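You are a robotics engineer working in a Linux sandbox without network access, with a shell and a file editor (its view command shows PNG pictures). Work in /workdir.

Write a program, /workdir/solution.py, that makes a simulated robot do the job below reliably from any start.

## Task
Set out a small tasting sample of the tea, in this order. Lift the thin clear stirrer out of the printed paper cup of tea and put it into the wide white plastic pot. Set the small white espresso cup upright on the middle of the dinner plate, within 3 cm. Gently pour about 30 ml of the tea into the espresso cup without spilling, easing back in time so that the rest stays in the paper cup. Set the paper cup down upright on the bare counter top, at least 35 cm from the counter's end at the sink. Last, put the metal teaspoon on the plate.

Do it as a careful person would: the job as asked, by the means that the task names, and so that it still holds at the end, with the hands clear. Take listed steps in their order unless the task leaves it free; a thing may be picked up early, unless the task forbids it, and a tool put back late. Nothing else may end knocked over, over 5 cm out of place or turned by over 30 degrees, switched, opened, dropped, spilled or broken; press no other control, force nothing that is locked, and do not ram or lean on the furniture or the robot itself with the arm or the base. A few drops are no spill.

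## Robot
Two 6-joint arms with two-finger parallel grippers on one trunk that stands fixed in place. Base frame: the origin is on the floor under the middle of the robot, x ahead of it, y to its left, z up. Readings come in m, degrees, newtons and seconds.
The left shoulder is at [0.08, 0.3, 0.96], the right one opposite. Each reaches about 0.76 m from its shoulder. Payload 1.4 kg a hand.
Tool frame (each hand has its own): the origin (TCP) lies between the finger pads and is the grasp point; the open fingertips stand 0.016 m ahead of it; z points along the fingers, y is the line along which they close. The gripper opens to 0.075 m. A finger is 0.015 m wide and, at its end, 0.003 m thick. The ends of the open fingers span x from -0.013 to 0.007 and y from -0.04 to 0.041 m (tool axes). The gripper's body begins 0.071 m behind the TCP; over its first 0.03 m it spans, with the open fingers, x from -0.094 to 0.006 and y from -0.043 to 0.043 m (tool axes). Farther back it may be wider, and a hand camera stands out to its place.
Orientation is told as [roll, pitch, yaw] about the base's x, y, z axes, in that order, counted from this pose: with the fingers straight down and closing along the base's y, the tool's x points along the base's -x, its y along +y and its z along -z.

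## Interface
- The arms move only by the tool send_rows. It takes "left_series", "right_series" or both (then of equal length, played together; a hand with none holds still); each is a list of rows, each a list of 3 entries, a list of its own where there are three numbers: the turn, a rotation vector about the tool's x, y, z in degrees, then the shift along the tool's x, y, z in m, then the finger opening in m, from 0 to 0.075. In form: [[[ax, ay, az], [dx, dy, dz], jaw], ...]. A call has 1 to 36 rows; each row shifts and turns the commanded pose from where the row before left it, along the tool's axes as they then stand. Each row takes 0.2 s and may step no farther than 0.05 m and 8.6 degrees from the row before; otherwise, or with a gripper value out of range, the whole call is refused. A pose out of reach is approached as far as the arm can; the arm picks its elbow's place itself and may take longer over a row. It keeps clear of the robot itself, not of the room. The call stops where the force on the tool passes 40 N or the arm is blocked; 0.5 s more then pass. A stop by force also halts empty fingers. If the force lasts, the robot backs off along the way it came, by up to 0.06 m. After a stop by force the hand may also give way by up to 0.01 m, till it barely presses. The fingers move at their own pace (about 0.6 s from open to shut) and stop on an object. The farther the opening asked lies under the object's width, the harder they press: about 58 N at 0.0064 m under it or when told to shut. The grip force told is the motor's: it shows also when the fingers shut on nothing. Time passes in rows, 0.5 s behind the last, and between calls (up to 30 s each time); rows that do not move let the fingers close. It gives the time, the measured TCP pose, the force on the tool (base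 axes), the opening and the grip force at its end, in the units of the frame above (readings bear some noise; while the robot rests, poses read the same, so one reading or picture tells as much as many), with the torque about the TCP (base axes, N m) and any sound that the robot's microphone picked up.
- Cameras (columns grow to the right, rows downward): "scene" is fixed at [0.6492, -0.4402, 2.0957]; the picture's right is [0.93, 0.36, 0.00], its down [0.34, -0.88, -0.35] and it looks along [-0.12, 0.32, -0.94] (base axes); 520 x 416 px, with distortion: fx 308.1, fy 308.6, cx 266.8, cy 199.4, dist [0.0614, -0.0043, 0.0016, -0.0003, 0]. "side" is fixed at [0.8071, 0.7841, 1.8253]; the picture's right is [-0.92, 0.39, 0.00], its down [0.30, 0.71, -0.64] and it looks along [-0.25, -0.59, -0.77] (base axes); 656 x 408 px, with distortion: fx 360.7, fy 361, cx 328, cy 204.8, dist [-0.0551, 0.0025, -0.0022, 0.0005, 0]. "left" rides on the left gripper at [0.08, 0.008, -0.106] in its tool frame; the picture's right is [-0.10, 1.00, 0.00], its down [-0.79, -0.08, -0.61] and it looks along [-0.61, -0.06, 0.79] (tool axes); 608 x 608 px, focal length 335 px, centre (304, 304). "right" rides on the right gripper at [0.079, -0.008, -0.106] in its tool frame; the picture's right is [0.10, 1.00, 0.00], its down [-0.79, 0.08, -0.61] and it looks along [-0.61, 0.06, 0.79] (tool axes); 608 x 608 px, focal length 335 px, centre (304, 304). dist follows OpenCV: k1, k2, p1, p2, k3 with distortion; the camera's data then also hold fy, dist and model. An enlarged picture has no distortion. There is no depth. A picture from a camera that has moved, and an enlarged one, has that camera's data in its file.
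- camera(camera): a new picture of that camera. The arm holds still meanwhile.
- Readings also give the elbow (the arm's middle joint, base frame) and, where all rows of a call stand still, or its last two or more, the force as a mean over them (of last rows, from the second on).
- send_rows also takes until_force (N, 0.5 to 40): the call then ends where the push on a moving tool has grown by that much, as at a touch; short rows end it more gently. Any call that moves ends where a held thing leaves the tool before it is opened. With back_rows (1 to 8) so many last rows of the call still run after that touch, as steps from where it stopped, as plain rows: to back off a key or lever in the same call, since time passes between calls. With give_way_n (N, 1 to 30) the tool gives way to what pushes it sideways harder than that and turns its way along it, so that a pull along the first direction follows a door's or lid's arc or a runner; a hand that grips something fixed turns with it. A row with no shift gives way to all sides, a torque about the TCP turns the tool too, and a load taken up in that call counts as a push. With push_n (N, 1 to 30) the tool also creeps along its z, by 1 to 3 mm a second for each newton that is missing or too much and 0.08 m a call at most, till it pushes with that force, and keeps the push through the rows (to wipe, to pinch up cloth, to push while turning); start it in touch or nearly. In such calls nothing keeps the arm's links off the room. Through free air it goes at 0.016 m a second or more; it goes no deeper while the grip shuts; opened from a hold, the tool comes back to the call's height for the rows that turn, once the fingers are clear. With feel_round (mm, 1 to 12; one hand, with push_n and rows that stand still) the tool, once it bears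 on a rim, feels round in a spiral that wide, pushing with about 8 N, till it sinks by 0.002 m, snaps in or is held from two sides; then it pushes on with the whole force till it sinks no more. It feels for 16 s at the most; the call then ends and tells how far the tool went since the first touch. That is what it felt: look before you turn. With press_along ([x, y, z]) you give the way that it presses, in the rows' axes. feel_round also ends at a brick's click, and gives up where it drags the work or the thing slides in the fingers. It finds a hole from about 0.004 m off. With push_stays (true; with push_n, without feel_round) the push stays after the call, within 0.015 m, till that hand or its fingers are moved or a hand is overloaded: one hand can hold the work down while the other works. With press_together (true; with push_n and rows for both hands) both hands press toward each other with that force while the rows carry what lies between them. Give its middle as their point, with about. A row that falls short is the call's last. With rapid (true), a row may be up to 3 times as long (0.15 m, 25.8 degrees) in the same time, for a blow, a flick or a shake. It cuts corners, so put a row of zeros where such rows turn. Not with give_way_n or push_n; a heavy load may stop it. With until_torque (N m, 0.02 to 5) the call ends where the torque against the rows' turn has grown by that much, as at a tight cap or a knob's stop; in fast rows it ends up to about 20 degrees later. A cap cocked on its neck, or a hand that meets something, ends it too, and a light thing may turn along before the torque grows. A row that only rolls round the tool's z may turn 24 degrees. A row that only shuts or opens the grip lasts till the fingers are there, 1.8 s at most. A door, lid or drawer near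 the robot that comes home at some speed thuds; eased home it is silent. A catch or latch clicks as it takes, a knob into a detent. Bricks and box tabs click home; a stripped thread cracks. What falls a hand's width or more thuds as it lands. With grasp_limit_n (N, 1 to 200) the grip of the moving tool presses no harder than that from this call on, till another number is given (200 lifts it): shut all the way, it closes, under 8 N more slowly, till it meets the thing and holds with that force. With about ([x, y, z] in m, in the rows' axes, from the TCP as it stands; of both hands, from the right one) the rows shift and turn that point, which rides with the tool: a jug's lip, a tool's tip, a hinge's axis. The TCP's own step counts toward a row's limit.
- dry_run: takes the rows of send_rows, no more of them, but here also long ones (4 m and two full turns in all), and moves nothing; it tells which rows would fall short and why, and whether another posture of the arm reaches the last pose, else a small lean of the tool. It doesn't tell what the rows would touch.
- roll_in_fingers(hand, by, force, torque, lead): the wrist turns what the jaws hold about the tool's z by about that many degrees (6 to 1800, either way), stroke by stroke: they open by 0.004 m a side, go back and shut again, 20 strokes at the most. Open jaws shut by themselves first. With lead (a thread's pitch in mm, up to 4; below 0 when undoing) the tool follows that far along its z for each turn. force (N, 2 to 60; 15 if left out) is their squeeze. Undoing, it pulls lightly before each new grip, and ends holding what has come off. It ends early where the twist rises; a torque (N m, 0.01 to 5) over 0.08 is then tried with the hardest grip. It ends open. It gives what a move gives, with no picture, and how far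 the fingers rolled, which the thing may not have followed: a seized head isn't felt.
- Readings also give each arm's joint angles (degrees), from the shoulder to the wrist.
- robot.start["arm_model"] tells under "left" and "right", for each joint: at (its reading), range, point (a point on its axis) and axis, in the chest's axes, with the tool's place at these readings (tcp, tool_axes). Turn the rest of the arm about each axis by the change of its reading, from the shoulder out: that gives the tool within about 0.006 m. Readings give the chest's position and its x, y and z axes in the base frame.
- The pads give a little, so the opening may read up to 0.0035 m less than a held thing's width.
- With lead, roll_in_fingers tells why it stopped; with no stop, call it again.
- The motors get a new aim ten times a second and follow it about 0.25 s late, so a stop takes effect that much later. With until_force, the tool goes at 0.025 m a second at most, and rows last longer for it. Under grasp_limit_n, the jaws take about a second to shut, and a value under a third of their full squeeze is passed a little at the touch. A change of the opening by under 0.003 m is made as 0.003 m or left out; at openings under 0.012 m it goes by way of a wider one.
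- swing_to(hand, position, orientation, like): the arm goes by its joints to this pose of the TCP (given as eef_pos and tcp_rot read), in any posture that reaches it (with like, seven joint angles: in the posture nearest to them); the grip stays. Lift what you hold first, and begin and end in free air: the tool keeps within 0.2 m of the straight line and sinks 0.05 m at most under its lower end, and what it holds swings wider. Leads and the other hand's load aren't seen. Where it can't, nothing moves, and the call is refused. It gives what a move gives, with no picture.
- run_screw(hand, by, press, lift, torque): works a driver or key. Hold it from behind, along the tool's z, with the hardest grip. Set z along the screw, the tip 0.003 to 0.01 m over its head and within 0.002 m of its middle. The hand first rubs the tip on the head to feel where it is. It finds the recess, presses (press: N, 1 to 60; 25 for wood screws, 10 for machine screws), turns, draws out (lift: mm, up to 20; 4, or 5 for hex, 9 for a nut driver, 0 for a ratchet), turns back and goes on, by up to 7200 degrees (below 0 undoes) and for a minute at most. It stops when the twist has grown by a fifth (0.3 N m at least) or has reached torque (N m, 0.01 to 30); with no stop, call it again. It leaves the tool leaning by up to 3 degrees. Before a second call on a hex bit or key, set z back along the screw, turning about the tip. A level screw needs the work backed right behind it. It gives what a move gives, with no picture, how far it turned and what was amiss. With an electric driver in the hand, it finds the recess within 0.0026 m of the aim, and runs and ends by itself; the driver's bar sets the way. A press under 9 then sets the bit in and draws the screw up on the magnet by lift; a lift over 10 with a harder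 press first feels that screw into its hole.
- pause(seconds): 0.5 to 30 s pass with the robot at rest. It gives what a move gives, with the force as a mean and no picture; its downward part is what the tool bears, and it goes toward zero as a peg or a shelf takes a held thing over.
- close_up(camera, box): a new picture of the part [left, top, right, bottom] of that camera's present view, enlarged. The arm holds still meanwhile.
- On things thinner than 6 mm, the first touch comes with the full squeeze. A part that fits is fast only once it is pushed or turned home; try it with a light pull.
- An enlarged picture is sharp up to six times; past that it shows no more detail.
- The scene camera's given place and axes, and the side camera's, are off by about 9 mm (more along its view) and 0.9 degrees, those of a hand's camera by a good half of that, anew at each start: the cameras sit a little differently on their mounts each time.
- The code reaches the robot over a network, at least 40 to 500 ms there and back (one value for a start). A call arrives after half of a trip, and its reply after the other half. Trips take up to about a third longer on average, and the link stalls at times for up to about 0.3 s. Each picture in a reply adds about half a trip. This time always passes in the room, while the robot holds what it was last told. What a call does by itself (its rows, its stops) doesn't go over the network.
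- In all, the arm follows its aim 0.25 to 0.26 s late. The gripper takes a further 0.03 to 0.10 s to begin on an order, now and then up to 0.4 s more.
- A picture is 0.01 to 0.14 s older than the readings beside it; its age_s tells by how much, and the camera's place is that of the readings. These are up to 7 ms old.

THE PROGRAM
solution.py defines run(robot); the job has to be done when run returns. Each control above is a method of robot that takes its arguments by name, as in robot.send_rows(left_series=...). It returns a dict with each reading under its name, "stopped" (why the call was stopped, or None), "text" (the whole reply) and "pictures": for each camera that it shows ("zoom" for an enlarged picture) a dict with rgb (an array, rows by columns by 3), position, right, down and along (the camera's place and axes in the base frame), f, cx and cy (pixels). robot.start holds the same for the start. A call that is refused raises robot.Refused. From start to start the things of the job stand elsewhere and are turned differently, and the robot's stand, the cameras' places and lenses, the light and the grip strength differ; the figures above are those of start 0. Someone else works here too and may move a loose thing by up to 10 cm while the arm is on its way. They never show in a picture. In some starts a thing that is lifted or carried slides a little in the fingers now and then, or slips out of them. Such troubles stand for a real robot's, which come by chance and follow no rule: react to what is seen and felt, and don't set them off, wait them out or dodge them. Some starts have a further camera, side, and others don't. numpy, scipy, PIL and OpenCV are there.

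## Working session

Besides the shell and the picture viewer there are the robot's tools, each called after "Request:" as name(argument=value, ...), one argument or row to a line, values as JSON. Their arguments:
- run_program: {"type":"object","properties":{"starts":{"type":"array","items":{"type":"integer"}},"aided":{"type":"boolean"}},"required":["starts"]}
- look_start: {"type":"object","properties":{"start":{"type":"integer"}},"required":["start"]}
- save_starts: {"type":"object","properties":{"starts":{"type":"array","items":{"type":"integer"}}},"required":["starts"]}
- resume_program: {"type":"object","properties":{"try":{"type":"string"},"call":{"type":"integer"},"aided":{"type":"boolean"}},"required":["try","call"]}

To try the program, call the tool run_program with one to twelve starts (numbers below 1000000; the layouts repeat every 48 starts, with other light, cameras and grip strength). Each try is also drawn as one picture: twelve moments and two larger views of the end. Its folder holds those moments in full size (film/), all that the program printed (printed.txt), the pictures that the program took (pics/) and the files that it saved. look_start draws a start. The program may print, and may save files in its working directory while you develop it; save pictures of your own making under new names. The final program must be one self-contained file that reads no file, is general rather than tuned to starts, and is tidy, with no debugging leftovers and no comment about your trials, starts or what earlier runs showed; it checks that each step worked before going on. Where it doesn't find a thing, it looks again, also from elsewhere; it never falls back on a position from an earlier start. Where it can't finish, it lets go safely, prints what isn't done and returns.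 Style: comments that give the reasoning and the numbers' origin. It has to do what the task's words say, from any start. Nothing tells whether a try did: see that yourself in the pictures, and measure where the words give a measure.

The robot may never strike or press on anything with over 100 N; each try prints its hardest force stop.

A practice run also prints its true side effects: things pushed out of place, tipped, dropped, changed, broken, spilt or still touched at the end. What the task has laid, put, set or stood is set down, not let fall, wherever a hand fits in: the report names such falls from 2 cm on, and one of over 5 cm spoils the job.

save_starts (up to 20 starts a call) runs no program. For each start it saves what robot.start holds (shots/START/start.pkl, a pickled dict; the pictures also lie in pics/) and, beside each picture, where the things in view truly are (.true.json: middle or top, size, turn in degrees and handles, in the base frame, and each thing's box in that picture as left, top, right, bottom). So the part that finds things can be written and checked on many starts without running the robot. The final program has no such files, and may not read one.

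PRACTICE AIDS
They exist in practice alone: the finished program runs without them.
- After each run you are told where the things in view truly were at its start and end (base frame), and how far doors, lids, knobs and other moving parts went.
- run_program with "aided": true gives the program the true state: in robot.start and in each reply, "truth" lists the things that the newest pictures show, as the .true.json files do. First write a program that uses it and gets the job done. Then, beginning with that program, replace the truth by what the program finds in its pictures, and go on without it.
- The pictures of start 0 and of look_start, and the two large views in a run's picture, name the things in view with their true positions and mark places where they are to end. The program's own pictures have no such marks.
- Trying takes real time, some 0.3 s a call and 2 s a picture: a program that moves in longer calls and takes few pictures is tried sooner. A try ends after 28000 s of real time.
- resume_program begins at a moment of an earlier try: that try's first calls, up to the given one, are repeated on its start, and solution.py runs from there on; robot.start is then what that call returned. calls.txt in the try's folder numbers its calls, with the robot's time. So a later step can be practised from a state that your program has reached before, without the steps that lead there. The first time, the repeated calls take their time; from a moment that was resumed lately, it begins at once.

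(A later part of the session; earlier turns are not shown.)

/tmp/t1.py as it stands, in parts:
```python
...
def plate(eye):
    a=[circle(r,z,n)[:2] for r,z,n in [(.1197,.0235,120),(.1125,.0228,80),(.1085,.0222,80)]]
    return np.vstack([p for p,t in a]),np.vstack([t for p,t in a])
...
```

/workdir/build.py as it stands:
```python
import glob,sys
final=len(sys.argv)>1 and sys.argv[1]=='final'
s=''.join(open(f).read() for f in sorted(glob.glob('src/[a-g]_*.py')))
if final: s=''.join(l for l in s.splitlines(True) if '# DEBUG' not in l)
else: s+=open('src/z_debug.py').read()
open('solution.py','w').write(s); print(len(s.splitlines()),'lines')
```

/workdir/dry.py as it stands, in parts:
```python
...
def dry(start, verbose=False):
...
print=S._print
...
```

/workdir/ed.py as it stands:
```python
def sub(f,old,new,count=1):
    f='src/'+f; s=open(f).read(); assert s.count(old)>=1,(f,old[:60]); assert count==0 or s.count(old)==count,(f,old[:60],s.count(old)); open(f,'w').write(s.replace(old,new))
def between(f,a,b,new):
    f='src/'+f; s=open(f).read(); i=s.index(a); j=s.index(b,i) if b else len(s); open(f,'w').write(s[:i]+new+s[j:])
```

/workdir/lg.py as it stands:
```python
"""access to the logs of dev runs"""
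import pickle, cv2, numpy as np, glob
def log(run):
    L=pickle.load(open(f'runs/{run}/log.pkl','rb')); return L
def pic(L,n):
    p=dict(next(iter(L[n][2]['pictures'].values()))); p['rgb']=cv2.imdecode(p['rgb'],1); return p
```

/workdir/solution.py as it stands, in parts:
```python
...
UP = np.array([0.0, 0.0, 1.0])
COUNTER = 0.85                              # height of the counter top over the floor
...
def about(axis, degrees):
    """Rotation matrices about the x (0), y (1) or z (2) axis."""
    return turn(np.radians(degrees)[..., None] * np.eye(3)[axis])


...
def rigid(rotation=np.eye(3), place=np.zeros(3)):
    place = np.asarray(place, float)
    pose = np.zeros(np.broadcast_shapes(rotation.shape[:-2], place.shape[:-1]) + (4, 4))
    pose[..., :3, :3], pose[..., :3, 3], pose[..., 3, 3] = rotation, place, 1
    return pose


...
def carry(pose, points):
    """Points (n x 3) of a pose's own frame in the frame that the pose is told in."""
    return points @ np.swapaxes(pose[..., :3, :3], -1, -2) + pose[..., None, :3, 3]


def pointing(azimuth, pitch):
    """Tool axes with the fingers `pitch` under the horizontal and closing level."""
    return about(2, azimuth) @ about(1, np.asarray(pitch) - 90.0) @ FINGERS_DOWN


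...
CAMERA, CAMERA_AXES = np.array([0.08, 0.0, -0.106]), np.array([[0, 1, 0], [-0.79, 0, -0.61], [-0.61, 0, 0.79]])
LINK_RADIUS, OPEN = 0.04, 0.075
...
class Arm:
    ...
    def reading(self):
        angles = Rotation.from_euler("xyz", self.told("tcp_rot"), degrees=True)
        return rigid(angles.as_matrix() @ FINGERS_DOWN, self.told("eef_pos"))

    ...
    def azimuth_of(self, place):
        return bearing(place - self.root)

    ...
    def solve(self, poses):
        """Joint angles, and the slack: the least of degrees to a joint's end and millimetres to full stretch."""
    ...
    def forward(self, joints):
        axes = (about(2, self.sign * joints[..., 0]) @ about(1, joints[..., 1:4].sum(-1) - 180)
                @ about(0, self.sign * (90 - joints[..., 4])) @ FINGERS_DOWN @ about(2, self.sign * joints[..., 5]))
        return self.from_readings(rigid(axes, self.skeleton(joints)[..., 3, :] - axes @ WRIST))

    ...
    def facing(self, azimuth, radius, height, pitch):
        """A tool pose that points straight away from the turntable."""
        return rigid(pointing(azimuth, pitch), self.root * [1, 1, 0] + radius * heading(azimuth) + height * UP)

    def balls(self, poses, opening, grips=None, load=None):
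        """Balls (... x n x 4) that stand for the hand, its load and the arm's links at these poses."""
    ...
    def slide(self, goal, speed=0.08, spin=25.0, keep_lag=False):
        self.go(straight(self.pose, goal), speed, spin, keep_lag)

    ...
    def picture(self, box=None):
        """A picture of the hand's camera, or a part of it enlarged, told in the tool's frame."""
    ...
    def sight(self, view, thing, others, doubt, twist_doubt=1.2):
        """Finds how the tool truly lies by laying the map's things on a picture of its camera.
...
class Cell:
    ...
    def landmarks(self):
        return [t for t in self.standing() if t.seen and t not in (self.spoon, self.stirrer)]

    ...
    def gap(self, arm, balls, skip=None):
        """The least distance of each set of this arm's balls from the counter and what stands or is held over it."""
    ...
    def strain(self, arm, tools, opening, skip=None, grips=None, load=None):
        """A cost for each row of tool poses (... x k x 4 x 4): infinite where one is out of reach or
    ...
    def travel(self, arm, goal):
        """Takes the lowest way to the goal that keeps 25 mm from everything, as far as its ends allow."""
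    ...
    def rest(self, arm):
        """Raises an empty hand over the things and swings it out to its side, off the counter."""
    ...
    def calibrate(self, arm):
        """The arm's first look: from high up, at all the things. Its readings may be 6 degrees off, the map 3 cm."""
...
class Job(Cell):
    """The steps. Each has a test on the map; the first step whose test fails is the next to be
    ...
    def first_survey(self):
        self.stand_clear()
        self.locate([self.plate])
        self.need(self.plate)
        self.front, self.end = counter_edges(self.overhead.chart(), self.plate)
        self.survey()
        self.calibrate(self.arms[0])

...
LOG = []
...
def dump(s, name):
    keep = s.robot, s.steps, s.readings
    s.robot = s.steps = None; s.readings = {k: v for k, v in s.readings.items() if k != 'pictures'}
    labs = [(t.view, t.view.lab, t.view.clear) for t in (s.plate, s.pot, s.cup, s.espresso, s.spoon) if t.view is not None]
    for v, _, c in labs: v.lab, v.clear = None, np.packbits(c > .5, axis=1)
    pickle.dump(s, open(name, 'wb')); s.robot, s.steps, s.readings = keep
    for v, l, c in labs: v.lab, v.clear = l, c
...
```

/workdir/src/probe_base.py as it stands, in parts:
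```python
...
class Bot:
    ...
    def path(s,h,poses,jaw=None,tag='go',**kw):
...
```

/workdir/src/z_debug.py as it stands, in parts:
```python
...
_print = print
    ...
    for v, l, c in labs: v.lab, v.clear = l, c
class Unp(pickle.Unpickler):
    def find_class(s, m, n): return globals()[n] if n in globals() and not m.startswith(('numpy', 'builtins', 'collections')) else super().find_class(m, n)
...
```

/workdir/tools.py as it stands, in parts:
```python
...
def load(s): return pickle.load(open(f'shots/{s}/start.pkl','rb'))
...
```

```bash
cd /workdir && python build.py >/dev/null && cat > src/p6.py <<'E'

def _run(robot):
    job = Job(robot); job.first_survey()
    rng = np.random.default_rng(1); rec = []
    marks = job.landmarks(); mid = np.mean([t.place for t in marks], axis=0)
    arm = min(job.arms, key=lambda a: np.linalg.norm(a.root - job.plate.place)); job.rest(job.arms[0]); job.calibrate(arm)
    n = 60000
    az = arm.azimuth_of(mid) + rng.uniform(-60, 60, n)
    tools = arm.facing(az, rng.uniform(0.28, 0.72, n)[:, None], COUNTER + rng.uniform(0.10, 0.3, n)[:, None], 0.0 * az)
    tools = rigid(pointing(az + rng.uniform(-45, 45, n), rng.uniform(22, 80, n)) @ about(2, rng.uniform(-80, 80, n)), tools[:, :3, 3])
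    cam = carry(tools, CAMERA[None])[:, 0]; count = 0
    for t in marks:
        r, d, a = CAMERA_AXES @ np.einsum("nji,nj->in", tools[:, :3, :3], t.place + 0.03 * UP - cam)
        count = count + ((np.abs(r) < 0.7 * a) & (d < 0.1 * a) & (d > -0.75 * a)) * (1.6 if t is job.plate else 1)
    tools = tools[(count > 2.5) & (tools[:, 0, 3] < job.front + 0.3)]
    ok = job.strain(arm, tools[:, None], OPEN) < 0.8
    ok &= job.gap(arm, arm.balls(tools, OPEN)) > 0.035
    tools = tools[ok]; J = arm.solve(tools)[0]; J = J / J.std(0)
    pick = [0]
    for _ in range(23): pick.append(np.linalg.norm(J[:, None] - J[pick], axis=-1).min(1).argmax())
    order = [pick.pop(0)]
    while pick: order.append(pick.pop(int(np.argmin(np.linalg.norm(J[pick] - J[order[-1]], axis=1)))))
    def shot(tag):
        before = arm.pose; v = arm.picture()
        ok = any(arm.sight(v, t, marks, 0.03, 2.5) for t in marks)
        rec.append(dict(n=len(LOG) - 1, tag=tag, ok=ok, pose=arm.pose, reading=arm.reading(), command=arm.command, mount=arm.mount, side=arm.side))
    for i, k in enumerate(order):
        try:
            job.travel(arm, tools[k]); shot('far')
            if i % 4 == 0:
                for s in (1, -1):
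                    q = arm.solve(arm.pose)[0] + s * np.array([2, 1.5, -3, 4, 4, 4]) * (1 if s > 0 else 1.5)
                    arm.slide(arm.forward(q)); shot('near%+d' % s)
        except Trouble as t: print(t)
    pickle.dump((rec, {t.name: t.pose for t in marks}), open('rec.pkl', 'wb'))
    job.rest(arm)
E
cat src/p6.py >> solution.py; cat dry.py | head -80
```

```text
"""dry run of the job's planning on a kinematic fake, with the truth in place of the pictures"""
import sys, time, traceback, numpy as np, importlib
import tools, fake
import solution as S
from solution import *
S.print=lambda *a: S.out(*a)
def dry(start, verbose=False):
    S.LINES.clear(); S.LOG.clear()
    T=tools.truth(start); rb=fake.Fake(start); job=S.Job(rb)
    def pos(n): t=T[n]; return np.array(t.get('centre',t.get('top')))
    cup=pos('paper cup'); 
    ey=T['espresso cup']['yaw']
    job.plate.pose=rigid(place=[*pos('dinner plate')[:2],.85]); job.pot.pose=rigid(place=[*pos('plastic pot')[:2],.85]); job.cup.pose=rigid(place=[*cup[:2],.85])
    job.espresso.pose=rigid(about(2,ey),[*(pos('espresso cup')-.01*heading(ey))[:2],.85])
    if 'teaspoon' in T: job.spoon.pose=rigid(about(2,T['teaspoon']['yaw']),[*pos('teaspoon')[:2],.85])
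    else: return 'nospoon'
    job.stirrer.pose=rigid(about(2,-38.)@about(1,28.),job.cup.place+[0,0,.005]-.02*heading(-38.)); job.stirrer.vessel=job.cup
    for t in job.standing(): t.seen=True
    job.tea=75.
    chart=job.overhead.chart(); job.front,job.end=counter_edges(chart,job.plate)
    room=bare_room(chart,job.front,job.end); job.bare=np.dstack([chart.ground[...,:2],room])[::8,::8].reshape(-1,3)
    job.locate=lambda *a,**k:None
    end=job.end; job.end=-9.
    job.aim=lambda *a,**k:None
    def find():
        if np.linalg.norm((job.stirrer.place-job.pot.place)[:2])<.04: job.stirrer.vessel=job.pot
    def survey():
        loaded=next((a for a in job.arms if a.load is not None),None)
        for a in job.arms:
            if a is not loaded: job.rest(a)
        if loaded is None: find()
        else: job.step_aside(loaded,job.pot if loaded.load is job.stirrer else job.plate,.03)
        if job.unread: job.sample,job.unread=job.contents(job.espresso),False
    job.survey=survey
    def contents(v):
        job.look_into(v)
        return 70. if v is job.cup else 17. if job.sample==0 else 30.
    job.contents=contents
    def cal(arm):
        if arm.usual: return
        middle=np.mean([t.place for t in job.landmarks()],axis=0); arm.jaw=OPEN
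        job.travel(arm,arm.facing(arm.azimuth_of(middle),.36,COUNTER+.25,48)); arm.usual=arm.offset,arm.twist
    job.calibrate=cal
    def first():
        for a in job.arms: job.rest(a)
        job.end=end; job.calibrate(job.arms[0])
    job.first_survey=first
    for a in job.arms:
        a.sight=lambda *x:False; a.picture=lambda:None
        a.holding=lambda a=a:a.load is not None
        a.touch_down=lambda goal,a=a:a.slide(goal,.04)
    t0=time.time(); res='ok'
    try: job.work()
    except Exception as e: res=traceback.format_exc() if not isinstance(e,Trouble) else str(e)
    info=[l.strip() for l in S.LINES if l.startswith(('  plan','While','  pour')) or 'lookout' in l or ' pour ' in l]
    if verbose: print('\n'.join(S.LINES))
    return '%s | sim %.0f s, %d calls, cpu %.0f s\n     '%(res,rb.r['time_s'],rb.calls,time.time()-t0)+'\n     '.join(info)
print=S._print
if __name__=='__main__':
    ss=[int(a) for a in sys.argv[1:]]
    for s in ss or [s for s in tools.starts() if s<48]: print(s,dry(s,len(ss)==1),flush=True)
```

Request:
run_program(
  starts=[4,16,1],
)

```text
start 4: the program ran to its end; ended at 31 s after 23 calls; force stops 0; side effects: none; picture: runs/017_start4/film.png
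truly, at the start (base frame, m): drink stirrer middle [0.659, -0.105, 0.907], turned -92.0 degrees; deli pot middle [0.785, -0.22, 0.881], turned 73.0 degrees; espresso cup middle [0.469, 0.066, 0.878], turned 108.0 degrees; dinner plate middle [0.769, 0.191, 0.862], turned 104.0 degrees; paper cup middle [0.65, -0.098, 0.894], turned -90.0 degrees; cooled counter top top [0.81, 0.95, 0.85], turned -90.0 degrees; teaspoon middle [0.441, -0.24, 0.857], turned 59.0 degrees; cooled counter defrost button middle [0.422, -0.141, 0.678], slid to -0.0 (shut 0.0, open 0.004); cooled counter standby button middle [0.422, -0.141, 0.663], slid to -0.0 (shut 0.0, open 0.004); ham pack middle [0.53, 0.55, 0.855], turned -90.0 degrees; deep steel pan middle [0.692, -0.518, 0.94], turned -1.0 degrees
truly, at the end (base frame, m): drink stirrer middle [0.659, -0.105, 0.907], turned -92.0 degrees; deli pot middle [0.785, -0.22, 0.881], turned 73.0 degrees; espresso cup middle [0.469, 0.066, 0.878], turned 108.0 degrees; dinner plate middle [0.769, 0.191, 0.862], turned 104.0 degrees; paper cup middle [0.65, -0.098, 0.894], turned -90.0 degrees; cooled counter top top [0.81, 0.95, 0.85], turned -90.0 degrees; teaspoon middle [0.441, -0.24, 0.857], turned 59.0 degrees; ham pack middle [0.53, 0.55, 0.855], turned -90.0 degrees
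truly, parts that move: cooled counter defrost button slides from 0 (shut) to 4 (open) mm: -0 at the start, -0 to -0 on the way, -0 at the end; cooled counter standby button slides from 0 (shut) to 4 (open) mm: -0 at the start, -0 to -0 on the way, -0 at the end
Traceback (most recent call last):
  File "solution.py", line 1795, in run
    try: _run(robot)
         ~~~~^^^^^^^
  File "solution.py", line 1804, in _run
    job = Job(robot); job.first_survey()
                      ~~~~~~~~~~~~~~~~^^
  File "solution.py", line 1402, in first_survey
    self.survey()
    ~~~~~~~~~~~^^
  File "solution.py", line 1424, in survey
    self.note("map", None, None, None, None, None, None)  # DEBUG
    ~~~~~~~~~^^^^^^^^^^^^^^^^^^^^^^^^^^^^^^^^^^^^^^^^^^^
  File "solution.py", line 1772, in note
    elif kind == 'map': dump(s, 'state_%03d.pkl' % len(LOG)); out('  map tea', s.tea and round(s.tea, 1), 'sample', round(s.sample, 1), 'handle', s.espresso.pose is not None and bearing(s.espresso.pose[:3, 0]).round(), 'front/end %.3f %.3f' % (s.front, s.end), 'real %.0f' % (time.time() - T0))
                        ~~~~^^^^^^^^^^^^^^^^^^^^^^^^^^^^^^^^
  File "solution.py", line 1779, in dump
    pickle.dump(s, open(name, 'wb')); s.robot, s.steps, s.readings = keep
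    ~~~~~~~~~~~^^^^^^^^^^^^^^^^^^^^^
_pickle.PicklingError: Can't pickle <class '<run_path>.Job'>: import of module '<run_path>' failed

start 16: the program ran to its end; ended at 18 s after 24 calls; force stops 0; side effects: none; picture: runs/017_start16/film.png
truly, at the start (base frame, m): deli pot middle [0.663, -0.683, 0.881], turned 168.0 degrees; espresso cup middle [0.377, -0.465, 0.878], turned 83.0 degrees; dinner plate middle [0.709, -0.314, 0.862], turned 8.0 degrees; paper cup middle [0.55, -0.598, 0.894], turned -90.0 degrees; cooled counter top top [0.71, 0.45, 0.85], turned -90.0 degrees; teaspoon middle [0.393, -0.622, 0.857], turned 83.0 degrees; cooled counter defrost button middle [0.322, -0.641, 0.678], slid to -0.0 (shut 0.0, open 0.004); ham pack middle [0.43, 0.05, 0.855], turned -90.0 degrees; cooled counter standby button middle [0.322, -0.641, 0.663], slid to -0.0 (shut 0.0, open 0.004); mince portion middle [0.66, 0.27, 0.889], turned 67.0 degrees; mince portion middle [0.66, 0.37, 0.889], turned -174.0 degrees; mince portion middle [0.66, 0.17, 0.889], turned 56.0 degrees; prep board middle [0.71, 0.27, 0.859], turned -88.0 degrees; mince portion middle [0.76, 0.27, 0.889], turned -101.0 degrees; mince portion middle [0.76, 0.37, 0.889], turned 175.0 degrees; portion scale tare button middle [0.626, 0.61, 0.914], slid to -0.0 (shut 0.0, open 0.002)
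truly, at the end (base frame, m): drink stirrer middle [0.559, -0.605, 0.907], turned -92.0 degrees; deli pot middle [0.663, -0.683, 0.881], turned 168.0 degrees; espresso cup middle [0.377, -0.465, 0.878], turned 83.0 degrees; dinner plate middle [0.709, -0.314, 0.862], turned 8.0 degrees; paper cup middle [0.55, -0.598, 0.894], turned -90.0 degrees; cooled counter top top [0.71, 0.45, 0.85], turned -90.0 degrees; teaspoon middle [0.393, -0.622, 0.857], turned 83.0 degrees; cooled counter defrost button middle [0.322, -0.641, 0.678], slid to -0.0 (shut 0.0, open 0.004); cooled counter standby button middle [0.322, -0.641, 0.663], slid to -0.0 (shut 0.0, open 0.004)
truly, parts that move: cooled counter defrost button slides from 0 (shut) to 4 (open) mm: -0 at the start, -0 to -0 on the way, -0 at the end; cooled counter standby button slides from 0 (shut) to 4 (open) mm: -0 at the start, -0 to -0 on the way, -0 at the end; portion scale tare button slides from 0 (shut) to 2 (open) mm: -0 at the start, -0 to -0 on the way, -0 at the end
Traceback (most recent call last):
  File "solution.py", line 1795, in run
    try: _run(robot)
         ~~~~^^^^^^^
  File "solution.py", line 1804, in _run
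    job = Job(robot); job.first_survey()
                      ~~~~~~~~~~~~~~~~^^
  File "solution.py", line 1402, in first_survey
    self.survey()
    ~~~~~~~~~~~^^
  File "solution.py", line 1424, in survey
    self.note("map", None, None, None, None, None, None)  # DEBUG
    ~~~~~~~~~^^^^^^^^^^^^^^^^^^^^^^^^^^^^^^^^^^^^^^^^^^^
  File "solution.py", line 1772, in note
    elif kind == 'map': dump(s, 'state_%03d.pkl' % len(LOG)); out('  map tea', s.tea and round(s.tea, 1), 'sample', round(s.sample, 1), 'handle', s.espresso.pose is not None and bearing(s.espresso.pose[:3, 0]).round(), 'front/end %.3f %.3f' % (s.front, s.end), 'real %.0f' % (time.time() - T0))
                        ~~~~^^^^^^^^^^^^^^^^^^^^^^^^^^^^^^^^
  File "solution.py", line 1779, in dump
    pickle.dump(s, open(name, 'wb')); s.robot, s.steps, s.readings = keep
    ~~~~~~~~~~~^^^^^^^^^^^^^^^^^^^^^
_pickle.PicklingError: Can't pickle <class '<run_path>.Job'>: import of module '<run_path>' failed

start 1: the program ran to its end; ended at 24 s after 22 calls; force stops 0; side effects: none; picture: runs/017_start1/film.png
truly, at the start (base frame, m): drink stirrer middle [0.559, -0.505, 0.907], turned -92.0 degrees; deli pot middle [0.702, -0.611, 0.881], turned 152.0 degrees; espresso cup middle [0.454, -0.311, 0.878], turned -116.0 degrees; dinner plate middle [0.678, -0.253, 0.862], turned -90.0 degrees; paper cup middle [0.55, -0.498, 0.894], turned -90.0 degrees; cooled counter top top [0.71, 0.55, 0.85], turned -90.0 degrees; teaspoon middle [0.391, -0.509, 0.857], turned 152.0 degrees; ham pack middle [0.43, 0.15, 0.855], turned -90.0 degrees; cooled counter defrost button middle [0.322, -0.541, 0.678], slid to -0.0 (shut 0.0, open 0.004); cooled counter standby button middle [0.322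, -0.541, 0.663], slid to -0.0 (shut 0.0, open 0.004); mince portion middle [0.66, 0.27, 0.889], turned 56.0 degrees; mince portion middle [0.66, 0.37, 0.889], turned 67.0 degrees; mince portion middle [0.66, 0.47, 0.889], turned -174.0 degrees; prep board middle [0.71, 0.37, 0.859], turned -88.0 degrees; mince portion middle [0.76, 0.37, 0.889], turned -101.0 degrees; mince portion middle [0.76, 0.47, 0.889], turned 175.0 degrees
truly, at the end (base frame, m): drink stirrer middle [0.559, -0.505, 0.907], turned -92.0 degrees; deli pot middle [0.702, -0.611, 0.881], turned 152.0 degrees; espresso cup middle [0.454, -0.311, 0.878], turned -116.0 degrees; dinner plate middle [0.678, -0.253, 0.862], turned -90.0 degrees; paper cup middle [0.55, -0.498, 0.894], turned -90.0 degrees; cooled counter top top [0.71, 0.55, 0.85], turned -90.0 degrees; teaspoon middle [0.391, -0.509, 0.857], turned 152.0 degrees
truly, parts that move: cooled counter defrost button slides from 0 (shut) to 4 (open) mm: -0 at the start, -0 to -0 on the way, -0 at the end; cooled counter standby button slides from 0 (shut) to 4 (open) mm: -0 at the start, -0 to -0 on the way, -0 at the end
Traceback (most recent call last):
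  File "solution.py", line 1795, in run
    try: _run(robot)
         ~~~~^^^^^^^
  File "solution.py", line 1804, in _run
    job = Job(robot); job.first_survey()
                      ~~~~~~~~~~~~~~~~^^
  File "solution.py", line 1402, in first_survey
    self.survey()
    ~~~~~~~~~~~^^
  File "solution.py", line 1424, in survey
    self.note("map", None, None, None, None, None, None)  # DEBUG
    ~~~~~~~~~^^^^^^^^^^^^^^^^^^^^^^^^^^^^^^^^^^^^^^^^^^^
  File "solution.py", line 1772, in note
    elif kind == 'map': dump(s, 'state_%03d.pkl' % len(LOG)); out('  map tea', s.tea and round(s.tea, 1), 'sample', round(s.sample, 1), 'handle', s.espresso.pose is not None and bearing(s.espresso.pose[:3, 0]).round(), 'front/end %.3f %.3f' % (s.front, s.end), 'real %.0f' % (time.time() - T0))
                        ~~~~^^^^^^^^^^^^^^^^^^^^^^^^^^^^^^^^
  File "solution.py", line 1779, in dump
    pickle.dump(s, open(name, 'wb')); s.robot, s.steps, s.readings = keep
    ~~~~~~~~~~~^^^^^^^^^^^^^^^^^^^^^
_pickle.PicklingError: Can't pickle <class '<run_path>.Job'>: import of module '<run_path>' failed
```

```bash
cd /workdir && python - <<'E'
from ed import *
sub('src/z_debug.py',"class Unp(pickle.Unpickler):","""import sys, types
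if __name__ != 'solution':
    _m = sys.modules['solution'] = types.ModuleType('solution')
    for _n, _c in list(globals().items()):
        if isinstance(_c, type) and _c.__module__ == __name__: _c.__module__ = 'solution'; setattr(_m, _n, _c)
class Unp(pickle.Unpickler):""")
E
python build.py >/dev/null; cat src/p6.py >> solution.py; python - <<'E'
import runpy,pickle,sys
sys.path.insert(0,'/workdir')
g=runpy.run_path('/workdir/solution.py')
print(len(pickle.dumps(g['Plate']())), len(pickle.dumps(g['Stage'](1,2,3))))
E
```

```text
Traceback (most recent call last):
  File "<stdin>", line 2, in <module>
  File "/workdir/ed.py", line 2, in sub
    f='src/'+f; s=open(f).read(); assert s.count(old)>=1,(f,old[:60]); assert count==0 or s.count(old)==count,(f,old[:60],s.count(old)); open(f,'w').write(s.replace(old,new))
                  ~~~~^^^
FileNotFoundError: [Errno 2] No such file or directory: 'src/src/z_debug.py'
Traceback (most recent call last):
  File "<stdin>", line 4, in <module>
_pickle.PicklingError: Can't pickle <class '<run_path>.Plate'>: import of module '<run_path>' failed
```

Request:
run_program(
  starts=[4,16,1],
)

```text
start 4: the program ran to its end; ended at 32 s after 23 calls; force stops 0; side effects: none; picture: runs/018_start4/film.png
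truly, at the start (base frame, m): drink stirrer middle [0.659, -0.105, 0.907], turned -92.0 degrees; deli pot middle [0.785, -0.22, 0.881], turned 73.0 degrees; espresso cup middle [0.469, 0.066, 0.878], turned 108.0 degrees; dinner plate middle [0.769, 0.191, 0.862], turned 104.0 degrees; paper cup middle [0.65, -0.098, 0.894], turned -90.0 degrees; cooled counter top top [0.81, 0.95, 0.85], turned -90.0 degrees; teaspoon middle [0.441, -0.24, 0.857], turned 59.0 degrees; cooled counter defrost button middle [0.422, -0.141, 0.678], slid to -0.0 (shut 0.0, open 0.004); cooled counter standby button middle [0.422, -0.141, 0.663], slid to -0.0 (shut 0.0, open 0.004); ham pack middle [0.53, 0.55, 0.855], turned -90.0 degrees; deep steel pan middle [0.692, -0.518, 0.94], turned -1.0 degrees
truly, at the end (base frame, m): drink stirrer middle [0.659, -0.105, 0.907], turned -92.0 degrees; deli pot middle [0.785, -0.22, 0.881], turned 73.0 degrees; espresso cup middle [0.469, 0.066, 0.878], turned 108.0 degrees; dinner plate middle [0.769, 0.191, 0.862], turned 104.0 degrees; paper cup middle [0.65, -0.098, 0.894], turned -90.0 degrees; cooled counter top top [0.81, 0.95, 0.85], turned -90.0 degrees; teaspoon middle [0.441, -0.24, 0.857], turned 59.0 degrees; ham pack middle [0.53, 0.55, 0.855], turned -90.0 degrees
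truly, parts that move: cooled counter defrost button slides from 0 (shut) to 4 (open) mm: -0 at the start, -0 to -0 on the way, -0 at the end; cooled counter standby button slides from 0 (shut) to 4 (open) mm: -0 at the start, -0 to -0 on the way, -0 at the end
Traceback (most recent call last):
  File "solution.py", line 1795, in run
    try: _run(robot)
         ~~~~^^^^^^^
  File "solution.py", line 1804, in _run
    job = Job(robot); job.first_survey()
                      ~~~~~~~~~~~~~~~~^^
  File "solution.py", line 1402, in first_survey
    self.survey()
    ~~~~~~~~~~~^^
  File "solution.py", line 1424, in survey
    self.note("map", None, None, None, None, None, None)  # DEBUG
    ~~~~~~~~~^^^^^^^^^^^^^^^^^^^^^^^^^^^^^^^^^^^^^^^^^^^
  File "solution.py", line 1772, in note
    elif kind == 'map': dump(s, 'state_%03d.pkl' % len(LOG)); out('  map tea', s.tea and round(s.tea, 1), 'sample', round(s.sample, 1), 'handle', s.espresso.pose is not None and bearing(s.espresso.pose[:3, 0]).round(), 'front/end %.3f %.3f' % (s.front, s.end), 'real %.0f' % (time.time() - T0))
                        ~~~~^^^^^^^^^^^^^^^^^^^^^^^^^^^^^^^^
  File "solution.py", line 1779, in dump
    pickle.dump(s, open(name, 'wb')); s.robot, s.steps, s.readings = keep
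    ~~~~~~~~~~~^^^^^^^^^^^^^^^^^^^^^
_pickle.PicklingError: Can't pickle <class '<run_path>.Job'>: import of module '<run_path>' failed

start 16: the program ran to its end; ended at 18 s after 24 calls; force stops 0; side effects: none; picture: runs/018_start16/film.png
truly, at the start (base frame, m): deli pot middle [0.663, -0.683, 0.881], turned 168.0 degrees; espresso cup middle [0.377, -0.465, 0.878], turned 83.0 degrees; dinner plate middle [0.709, -0.314, 0.862], turned 8.0 degrees; paper cup middle [0.55, -0.598, 0.894], turned -90.0 degrees; cooled counter top top [0.71, 0.45, 0.85], turned -90.0 degrees; teaspoon middle [0.393, -0.622, 0.857], turned 83.0 degrees; cooled counter defrost button middle [0.322, -0.641, 0.678], slid to -0.0 (shut 0.0, open 0.004); ham pack middle [0.43, 0.05, 0.855], turned -90.0 degrees; cooled counter standby button middle [0.322, -0.641, 0.663], slid to -0.0 (shut 0.0, open 0.004); mince portion middle [0.66, 0.27, 0.889], turned 67.0 degrees; mince portion middle [0.66, 0.37, 0.889], turned -174.0 degrees; mince portion middle [0.66, 0.17, 0.889], turned 56.0 degrees; prep board middle [0.71, 0.27, 0.859], turned -88.0 degrees; mince portion middle [0.76, 0.27, 0.889], turned -101.0 degrees; mince portion middle [0.76, 0.37, 0.889], turned 175.0 degrees; portion scale tare button middle [0.626, 0.61, 0.914], slid to -0.0 (shut 0.0, open 0.002)
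truly, at the end (base frame, m): drink stirrer middle [0.559, -0.605, 0.907], turned -92.0 degrees; deli pot middle [0.663, -0.683, 0.881], turned 168.0 degrees; espresso cup middle [0.377, -0.465, 0.878], turned 83.0 degrees; dinner plate middle [0.709, -0.314, 0.862], turned 8.0 degrees; paper cup middle [0.55, -0.598, 0.894], turned -90.0 degrees; cooled counter top top [0.71, 0.45, 0.85], turned -90.0 degrees; teaspoon middle [0.393, -0.622, 0.857], turned 83.0 degrees; cooled counter defrost button middle [0.322, -0.641, 0.678], slid to -0.0 (shut 0.0, open 0.004); cooled counter standby button middle [0.322, -0.641, 0.663], slid to -0.0 (shut 0.0, open 0.004)
truly, parts that move: cooled counter defrost button slides from 0 (shut) to 4 (open) mm: -0 at the start, -0 to -0 on the way, -0 at the end; cooled counter standby button slides from 0 (shut) to 4 (open) mm: -0 at the start, -0 to -0 on the way, -0 at the end; portion scale tare button slides from 0 (shut) to 2 (open) mm: -0 at the start, -0 to -0 on the way, -0 at the end
Traceback (most recent call last):
  File "solution.py", line 1795, in run
    try: _run(robot)
         ~~~~^^^^^^^
  File "solution.py", line 1804, in _run
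    job = Job(robot); job.first_survey()
                      ~~~~~~~~~~~~~~~~^^
  File "solution.py", line 1402, in first_survey
    self.survey()
    ~~~~~~~~~~~^^
  File "solution.py", line 1424, in survey
    self.note("map", None, None, None, None, None, None)  # DEBUG
    ~~~~~~~~~^^^^^^^^^^^^^^^^^^^^^^^^^^^^^^^^^^^^^^^^^^^
  File "solution.py", line 1772, in note
    elif kind == 'map': dump(s, 'state_%03d.pkl' % len(LOG)); out('  map tea', s.tea and round(s.tea, 1), 'sample', round(s.sample, 1), 'handle', s.espresso.pose is not None and bearing(s.espresso.pose[:3, 0]).round(), 'front/end %.3f %.3f' % (s.front, s.end), 'real %.0f' % (time.time() - T0))
                        ~~~~^^^^^^^^^^^^^^^^^^^^^^^^^^^^^^^^
  File "solution.py", line 1779, in dump
    pickle.dump(s, open(name, 'wb')); s.robot, s.steps, s.readings = keep
    ~~~~~~~~~~~^^^^^^^^^^^^^^^^^^^^^
_pickle.PicklingError: Can't pickle <class '<run_path>.Job'>: import of module '<run_path>' failed

start 1: the program ran to its end; ended at 24 s after 22 calls; force stops 0; side effects: none; picture: runs/018_start1/film.png
truly, at the start (base frame, m): drink stirrer middle [0.559, -0.505, 0.907], turned -92.0 degrees; deli pot middle [0.702, -0.611, 0.881], turned 152.0 degrees; espresso cup middle [0.454, -0.311, 0.878], turned -116.0 degrees; dinner plate middle [0.678, -0.253, 0.862], turned -90.0 degrees; paper cup middle [0.55, -0.498, 0.894], turned -90.0 degrees; cooled counter top top [0.71, 0.55, 0.85], turned -90.0 degrees; teaspoon middle [0.391, -0.509, 0.857], turned 152.0 degrees; ham pack middle [0.43, 0.15, 0.855], turned -90.0 degrees; cooled counter defrost button middle [0.322, -0.541, 0.678], slid to -0.0 (shut 0.0, open 0.004); cooled counter standby button middle [0.322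, -0.541, 0.663], slid to -0.0 (shut 0.0, open 0.004); mince portion middle [0.66, 0.27, 0.889], turned 56.0 degrees; mince portion middle [0.66, 0.37, 0.889], turned 67.0 degrees; mince portion middle [0.66, 0.47, 0.889], turned -174.0 degrees; prep board middle [0.71, 0.37, 0.859], turned -88.0 degrees; mince portion middle [0.76, 0.37, 0.889], turned -101.0 degrees; mince portion middle [0.76, 0.47, 0.889], turned 175.0 degrees
truly, at the end (base frame, m): drink stirrer middle [0.559, -0.505, 0.907], turned -92.0 degrees; deli pot middle [0.702, -0.611, 0.881], turned 152.0 degrees; espresso cup middle [0.454, -0.311, 0.878], turned -116.0 degrees; dinner plate middle [0.678, -0.253, 0.862], turned -90.0 degrees; paper cup middle [0.55, -0.498, 0.894], turned -90.0 degrees; cooled counter top top [0.71, 0.55, 0.85], turned -90.0 degrees; teaspoon middle [0.391, -0.509, 0.857], turned 152.0 degrees
truly, parts that move: cooled counter defrost button slides from 0 (shut) to 4 (open) mm: -0 at the start, -0 to -0 on the way, -0 at the end; cooled counter standby button slides from 0 (shut) to 4 (open) mm: -0 at the start, -0 to -0 on the way, -0 at the end
Traceback (most recent call last):
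  File "solution.py", line 1795, in run
    try: _run(robot)
         ~~~~^^^^^^^
  File "solution.py", line 1804, in _run
    job = Job(robot); job.first_survey()
                      ~~~~~~~~~~~~~~~~^^
  File "solution.py", line 1402, in first_survey
    self.survey()
    ~~~~~~~~~~~^^
  File "solution.py", line 1424, in survey
    self.note("map", None, None, None, None, None, None)  # DEBUG
    ~~~~~~~~~^^^^^^^^^^^^^^^^^^^^^^^^^^^^^^^^^^^^^^^^^^^
  File "solution.py", line 1772, in note
    elif kind == 'map': dump(s, 'state_%03d.pkl' % len(LOG)); out('  map tea', s.tea and round(s.tea, 1), 'sample', round(s.sample, 1), 'handle', s.espresso.pose is not None and bearing(s.espresso.pose[:3, 0]).round(), 'front/end %.3f %.3f' % (s.front, s.end), 'real %.0f' % (time.time() - T0))
                        ~~~~^^^^^^^^^^^^^^^^^^^^^^^^^^^^^^^^
  File "solution.py", line 1779, in dump
    pickle.dump(s, open(name, 'wb')); s.robot, s.steps, s.readings = keep
    ~~~~~~~~~~~^^^^^^^^^^^^^^^^^^^^^
_pickle.PicklingError: Can't pickle <class '<run_path>.Job'>: import of module '<run_path>' failed
```

```bash
cd /workdir && rm -rf runs/017_* runs/018_* && python - <<'E'
from ed import *
sub('z_debug.py',"class Unp(pickle.Unpickler):","""import sys, types
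if __name__ != 'solution':
    _m = sys.modules['solution'] = types.ModuleType('solution')
    for _n, _c in list(globals().items()):
        if isinstance(_c, type) and _c.__module__ == __name__: _c.__module__ = 'solution'; setattr(_m, _n, _c)
class Unp(pickle.Unpickler):""")
E
python build.py >/dev/null; cat src/p6.py >> solution.py; python - <<'E'
import runpy,pickle,sys
sys.path.insert(0,'/workdir')
g=runpy.run_path('/workdir/solution.py')
print(len(pickle.dumps(g['Plate']())), len(pickle.dumps(g['Stage'](1,2,3))))
E
cat > t.py <<'E'
import dry, solution as S, numpy as np, tools, fake
from solution import *
src=open('src/p6.py').read()
# dry test of the probe's pose choice
import types
keep={}
def work(job):
    job.first_survey(); keep['job']=job
S.Job.work=work
for s in (4,16,1):
    dry.dry(s); job=keep['job']
    g=dict(vars(S)); g['Job']=lambda r:job; exec(src,g); g['_run'](None); 
    import pickle; rec=pickle.load(open('rec.pkl','rb'))[0]; a=job.arms[rec[0]['side']=='left']
    J=np.array([a.solve(r['pose'])[0] for r in rec]); S._print(s,len(rec),J.min(0).round(),J.max(0).round(),job.robot.r['time_s'])
E
python t.py
```

```text
36 43
4 36 [ -45.  -39.   28.  -22.   42. -103.] [ 92.  56. 161.  83. 141. 105.] 121.6
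16 36 [-86. -48.  29.  -7.  32. -97.] [ 40.  52. 163.  88. 143. 101.] 108.79999999999998
1 36 [ -82.  -47.   29.  -24.   32. -102.] [ 62.  47. 165.  87. 153. 103.] 111.40000000000003
```

Request:
run_program(
  starts=[4,16,1],
)

```text
start 4: the program ran to its end; ended at 54 s after 32 calls; force stops 0; side effects: none; picture: runs/019_start4/film.png
truly, at the start (base frame, m): drink stirrer middle [0.659, -0.105, 0.907], turned -92.0 degrees; deli pot middle [0.785, -0.22, 0.881], turned 73.0 degrees; espresso cup middle [0.469, 0.066, 0.878], turned 108.0 degrees; dinner plate middle [0.769, 0.191, 0.862], turned 104.0 degrees; paper cup middle [0.65, -0.098, 0.894], turned -90.0 degrees; cooled counter top top [0.81, 0.95, 0.85], turned -90.0 degrees; teaspoon middle [0.441, -0.24, 0.857], turned 59.0 degrees; cooled counter defrost button middle [0.422, -0.141, 0.678], slid to -0.0 (shut 0.0, open 0.004); cooled counter standby button middle [0.422, -0.141, 0.663], slid to -0.0 (shut 0.0, open 0.004); ham pack middle [0.53, 0.55, 0.855], turned -90.0 degrees; deep steel pan middle [0.692, -0.518, 0.94], turned -1.0 degrees
truly, at the end (base frame, m): drink stirrer middle [0.659, -0.105, 0.907], turned -92.0 degrees; deli pot middle [0.785, -0.22, 0.881], turned 73.0 degrees; espresso cup middle [0.469, 0.066, 0.878], turned 108.0 degrees; dinner plate middle [0.769, 0.191, 0.862], turned 104.0 degrees; paper cup middle [0.65, -0.098, 0.894], turned -90.0 degrees; cooled counter top top [0.81, 0.95, 0.85], turned -90.0 degrees; teaspoon middle [0.441, -0.24, 0.857], turned 59.0 degrees
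truly, parts that move: cooled counter defrost button slides from 0 (shut) to 4 (open) mm: -0 at the start, -0 to -0 on the way, -0 at the end; cooled counter standby button slides from 0 (shut) to 4 (open) mm: -0 at the start, -0 to -0 on the way, -0 at the end
Traceback (most recent call last):
  File "solution.py", line 1800, in run
    try: _run(robot)
         ~~~~^^^^^^^
  File "solution.py", line 1812, in _run
    arm = min(job.arms, key=lambda a: np.linalg.norm(a.root - job.plate.place)); job.rest(job.arms[0]); job.calibrate(arm)
                                                                                                        ~~~~~~~~~~~~~^^^^^
  File "solution.py", line 1334, in calibrate
    raise Trouble(f"the {arm.side} hand's camera does not find the things")
solution.Trouble: the left hand's camera does not find the things

start 16: the program ran to its end; ended at 134 s after 100 calls; force stops 0; side effects: none; picture: runs/019_start16/film.png
truly, at the start (base frame, m): deli pot middle [0.663, -0.683, 0.881], turned 168.0 degrees; espresso cup middle [0.377, -0.465, 0.878], turned 83.0 degrees; dinner plate middle [0.709, -0.314, 0.862], turned 8.0 degrees; paper cup middle [0.55, -0.598, 0.894], turned -90.0 degrees; cooled counter top top [0.71, 0.45, 0.85], turned -90.0 degrees; teaspoon middle [0.393, -0.622, 0.857], turned 83.0 degrees; cooled counter defrost button middle [0.322, -0.641, 0.678], slid to -0.0 (shut 0.0, open 0.004); ham pack middle [0.43, 0.05, 0.855], turned -90.0 degrees; cooled counter standby button middle [0.322, -0.641, 0.663], slid to -0.0 (shut 0.0, open 0.004); mince portion middle [0.66, 0.27, 0.889], turned 67.0 degrees; mince portion middle [0.66, 0.37, 0.889], turned -174.0 degrees; mince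 portion middle [0.66, 0.17, 0.889], turned 56.0 degrees; prep board middle [0.71, 0.27, 0.859], turned -88.0 degrees; mince portion middle [0.76, 0.27, 0.889], turned -101.0 degrees; mince portion middle [0.76, 0.37, 0.889], turned 175.0 degrees; portion scale tare button middle [0.626, 0.61, 0.914], slid to -0.0 (shut 0.0, open 0.002)
truly, at the end (base frame, m): drink stirrer middle [0.559, -0.605, 0.907], turned -92.0 degrees; deli pot middle [0.663, -0.683, 0.881], turned 168.0 degrees; espresso cup middle [0.377, -0.465, 0.878], turned 83.0 degrees; dinner plate middle [0.709, -0.314, 0.862], turned 8.0 degrees; paper cup middle [0.55, -0.598, 0.894], turned -90.0 degrees; cooled counter top top [0.71, 0.45, 0.85], turned -90.0 degrees; teaspoon middle [0.393, -0.622, 0.857], turned 83.0 degrees
truly, parts that move: cooled counter defrost button slides from 0 (shut) to 4 (open) mm: -0 at the start, -0 to -0 on the way, -0 at the end; cooled counter standby button slides from 0 (shut) to 4 (open) mm: -0 at the start, -0 to -0 on the way, -0 at the end; portion scale tare button slides from 0 (shut) to 2 (open) mm: -0 at the start, -0 to -0 on the way, -0 at the end; burger press ram slides from 0 (shut) to 97 (open) mm: -0 at the start, -0 to -0 on the way, -0 at the end; burger press lever turns from 0 (shut) to 92 (open) degrees: -0 at the start, -0 to -0 on the way, -0 at the end

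start 1: the program ran to its end; ended at 149 s after 98 calls; force stops 0; side effects: none; picture: runs/019_start1/film.png
truly, at the start (base frame, m): drink stirrer middle [0.559, -0.505, 0.907], turned -92.0 degrees; deli pot middle [0.702, -0.611, 0.881], turned 152.0 degrees; espresso cup middle [0.454, -0.311, 0.878], turned -116.0 degrees; dinner plate middle [0.678, -0.253, 0.862], turned -90.0 degrees; paper cup middle [0.55, -0.498, 0.894], turned -90.0 degrees; cooled counter top top [0.71, 0.55, 0.85], turned -90.0 degrees; teaspoon middle [0.391, -0.509, 0.857], turned 152.0 degrees; ham pack middle [0.43, 0.15, 0.855], turned -90.0 degrees; cooled counter defrost button middle [0.322, -0.541, 0.678], slid to -0.0 (shut 0.0, open 0.004); cooled counter standby button middle [0.322, -0.541, 0.663], slid to -0.0 (shut 0.0, open 0.004); mince portion middle [0.66, 0.27, 0.889], turned 56.0 degrees; mince portion middle [0.66, 0.37, 0.889], turned 67.0 degrees; mince portion middle [0.66, 0.47, 0.889], turned -174.0 degrees; prep board middle [0.71, 0.37, 0.859], turned -88.0 degrees; mince portion middle [0.76, 0.37, 0.889], turned -101.0 degrees; mince portion middle [0.76, 0.47, 0.889], turned 175.0 degrees
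truly, at the end (base frame, m): drink stirrer middle [0.559, -0.505, 0.907], turned -92.0 degrees; deli pot middle [0.702, -0.611, 0.881], turned 152.0 degrees; espresso cup middle [0.454, -0.311, 0.878], turned -116.0 degrees; dinner plate middle [0.678, -0.253, 0.862], turned -90.0 degrees; paper cup middle [0.55, -0.498, 0.894], turned -90.0 degrees; cooled counter top top [0.71, 0.55, 0.85], turned -90.0 degrees; teaspoon middle [0.391, -0.509, 0.857], turned 152.0 degrees
truly, parts that move: cooled counter defrost button slides from 0 (shut) to 4 (open) mm: -0 at the start, -0 to -0 on the way, -0 at the end; cooled counter standby button slides from 0 (shut) to 4 (open) mm: -0 at the start, -0 to -0 on the way, -0 at the end; burger press ram slides from 0 (shut) to 97 (open) mm: -0 at the start, -0 to -0 on the way, -0 at the end; burger press lever turns from 0 (shut) to 92 (open) degrees: -0 at the start, -0 to -0 on the way, -0 at the end
```

```bash
cd /workdir && tail -22 runs/019_start4/trace.txt | cut -c1-170 | head -14; python - <<'E'
from lg import *
import cv2
L=log('019_start4')
ims=[pic(L,n)['rgb'] for n in range(len(L)) if L[n][0]=='camera' and L[n][1]['camera']=='left']
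cv2.imwrite('pics/m.jpg',np.hstack(ims)[:,:,::-1])
E
grep sight runs/019_start16/trace.txt | cut -c1-120 | head -60
```

```text
  20 peak teaspoon 0.65 [ 0.4448 -0.2295  0.85  ] 60.0
  21 examine teaspoon 0.59 [ 0.4458 -0.2278  0.85  ] 58.0
  22 stirrer in paper cup 38.89 lean -40.0 31.0
  22 stirrer in plastic pot -4.68 lean 110.0 25.0
  map tea None sample 0.0 handle 108.0 front/end 0.420 -0.290 real 85
23 t=36.3 r 17 [ 0.386  -0.1457  1.0978] [0.2, -41.6, 25.2] F [1.5, -1.0, 0.2] w 0.075 0.0 
  24 sight dinner plate 0.85 offset [ 4.4 11.5  3.4] twist [ 2.6 -0.5 -0.3]
25 t=42.0 r 17 [ 0.1729 -0.609   1.0793] [2.6, -24.7, -70.3] F [-0.1, 3.2, -3.7] w 0.075 0.1 
26 t=46.4 l 17 [0.3839 0.1393 1.0998] [-0.3, -41.6, -26.0] F [4.9, -1.0, 2.8] w 0.075 0.0 
28 t=49.4 l 5 [0.4126 0.2253 1.099 ] [0.1, -49.2, -12.1] F [3.8, -1.7, 3.7] w 0.075 0.1 
30 t=52.8 l 7 [0.3292 0.0627 1.1008] [0.0, -34.4, -41.3] F [0.8, -0.1, 0.0] w 0.075 0.1 
Traceback (most recent call last):
  File "solution.py", line 1800, in run
    try: _run(robot)
```

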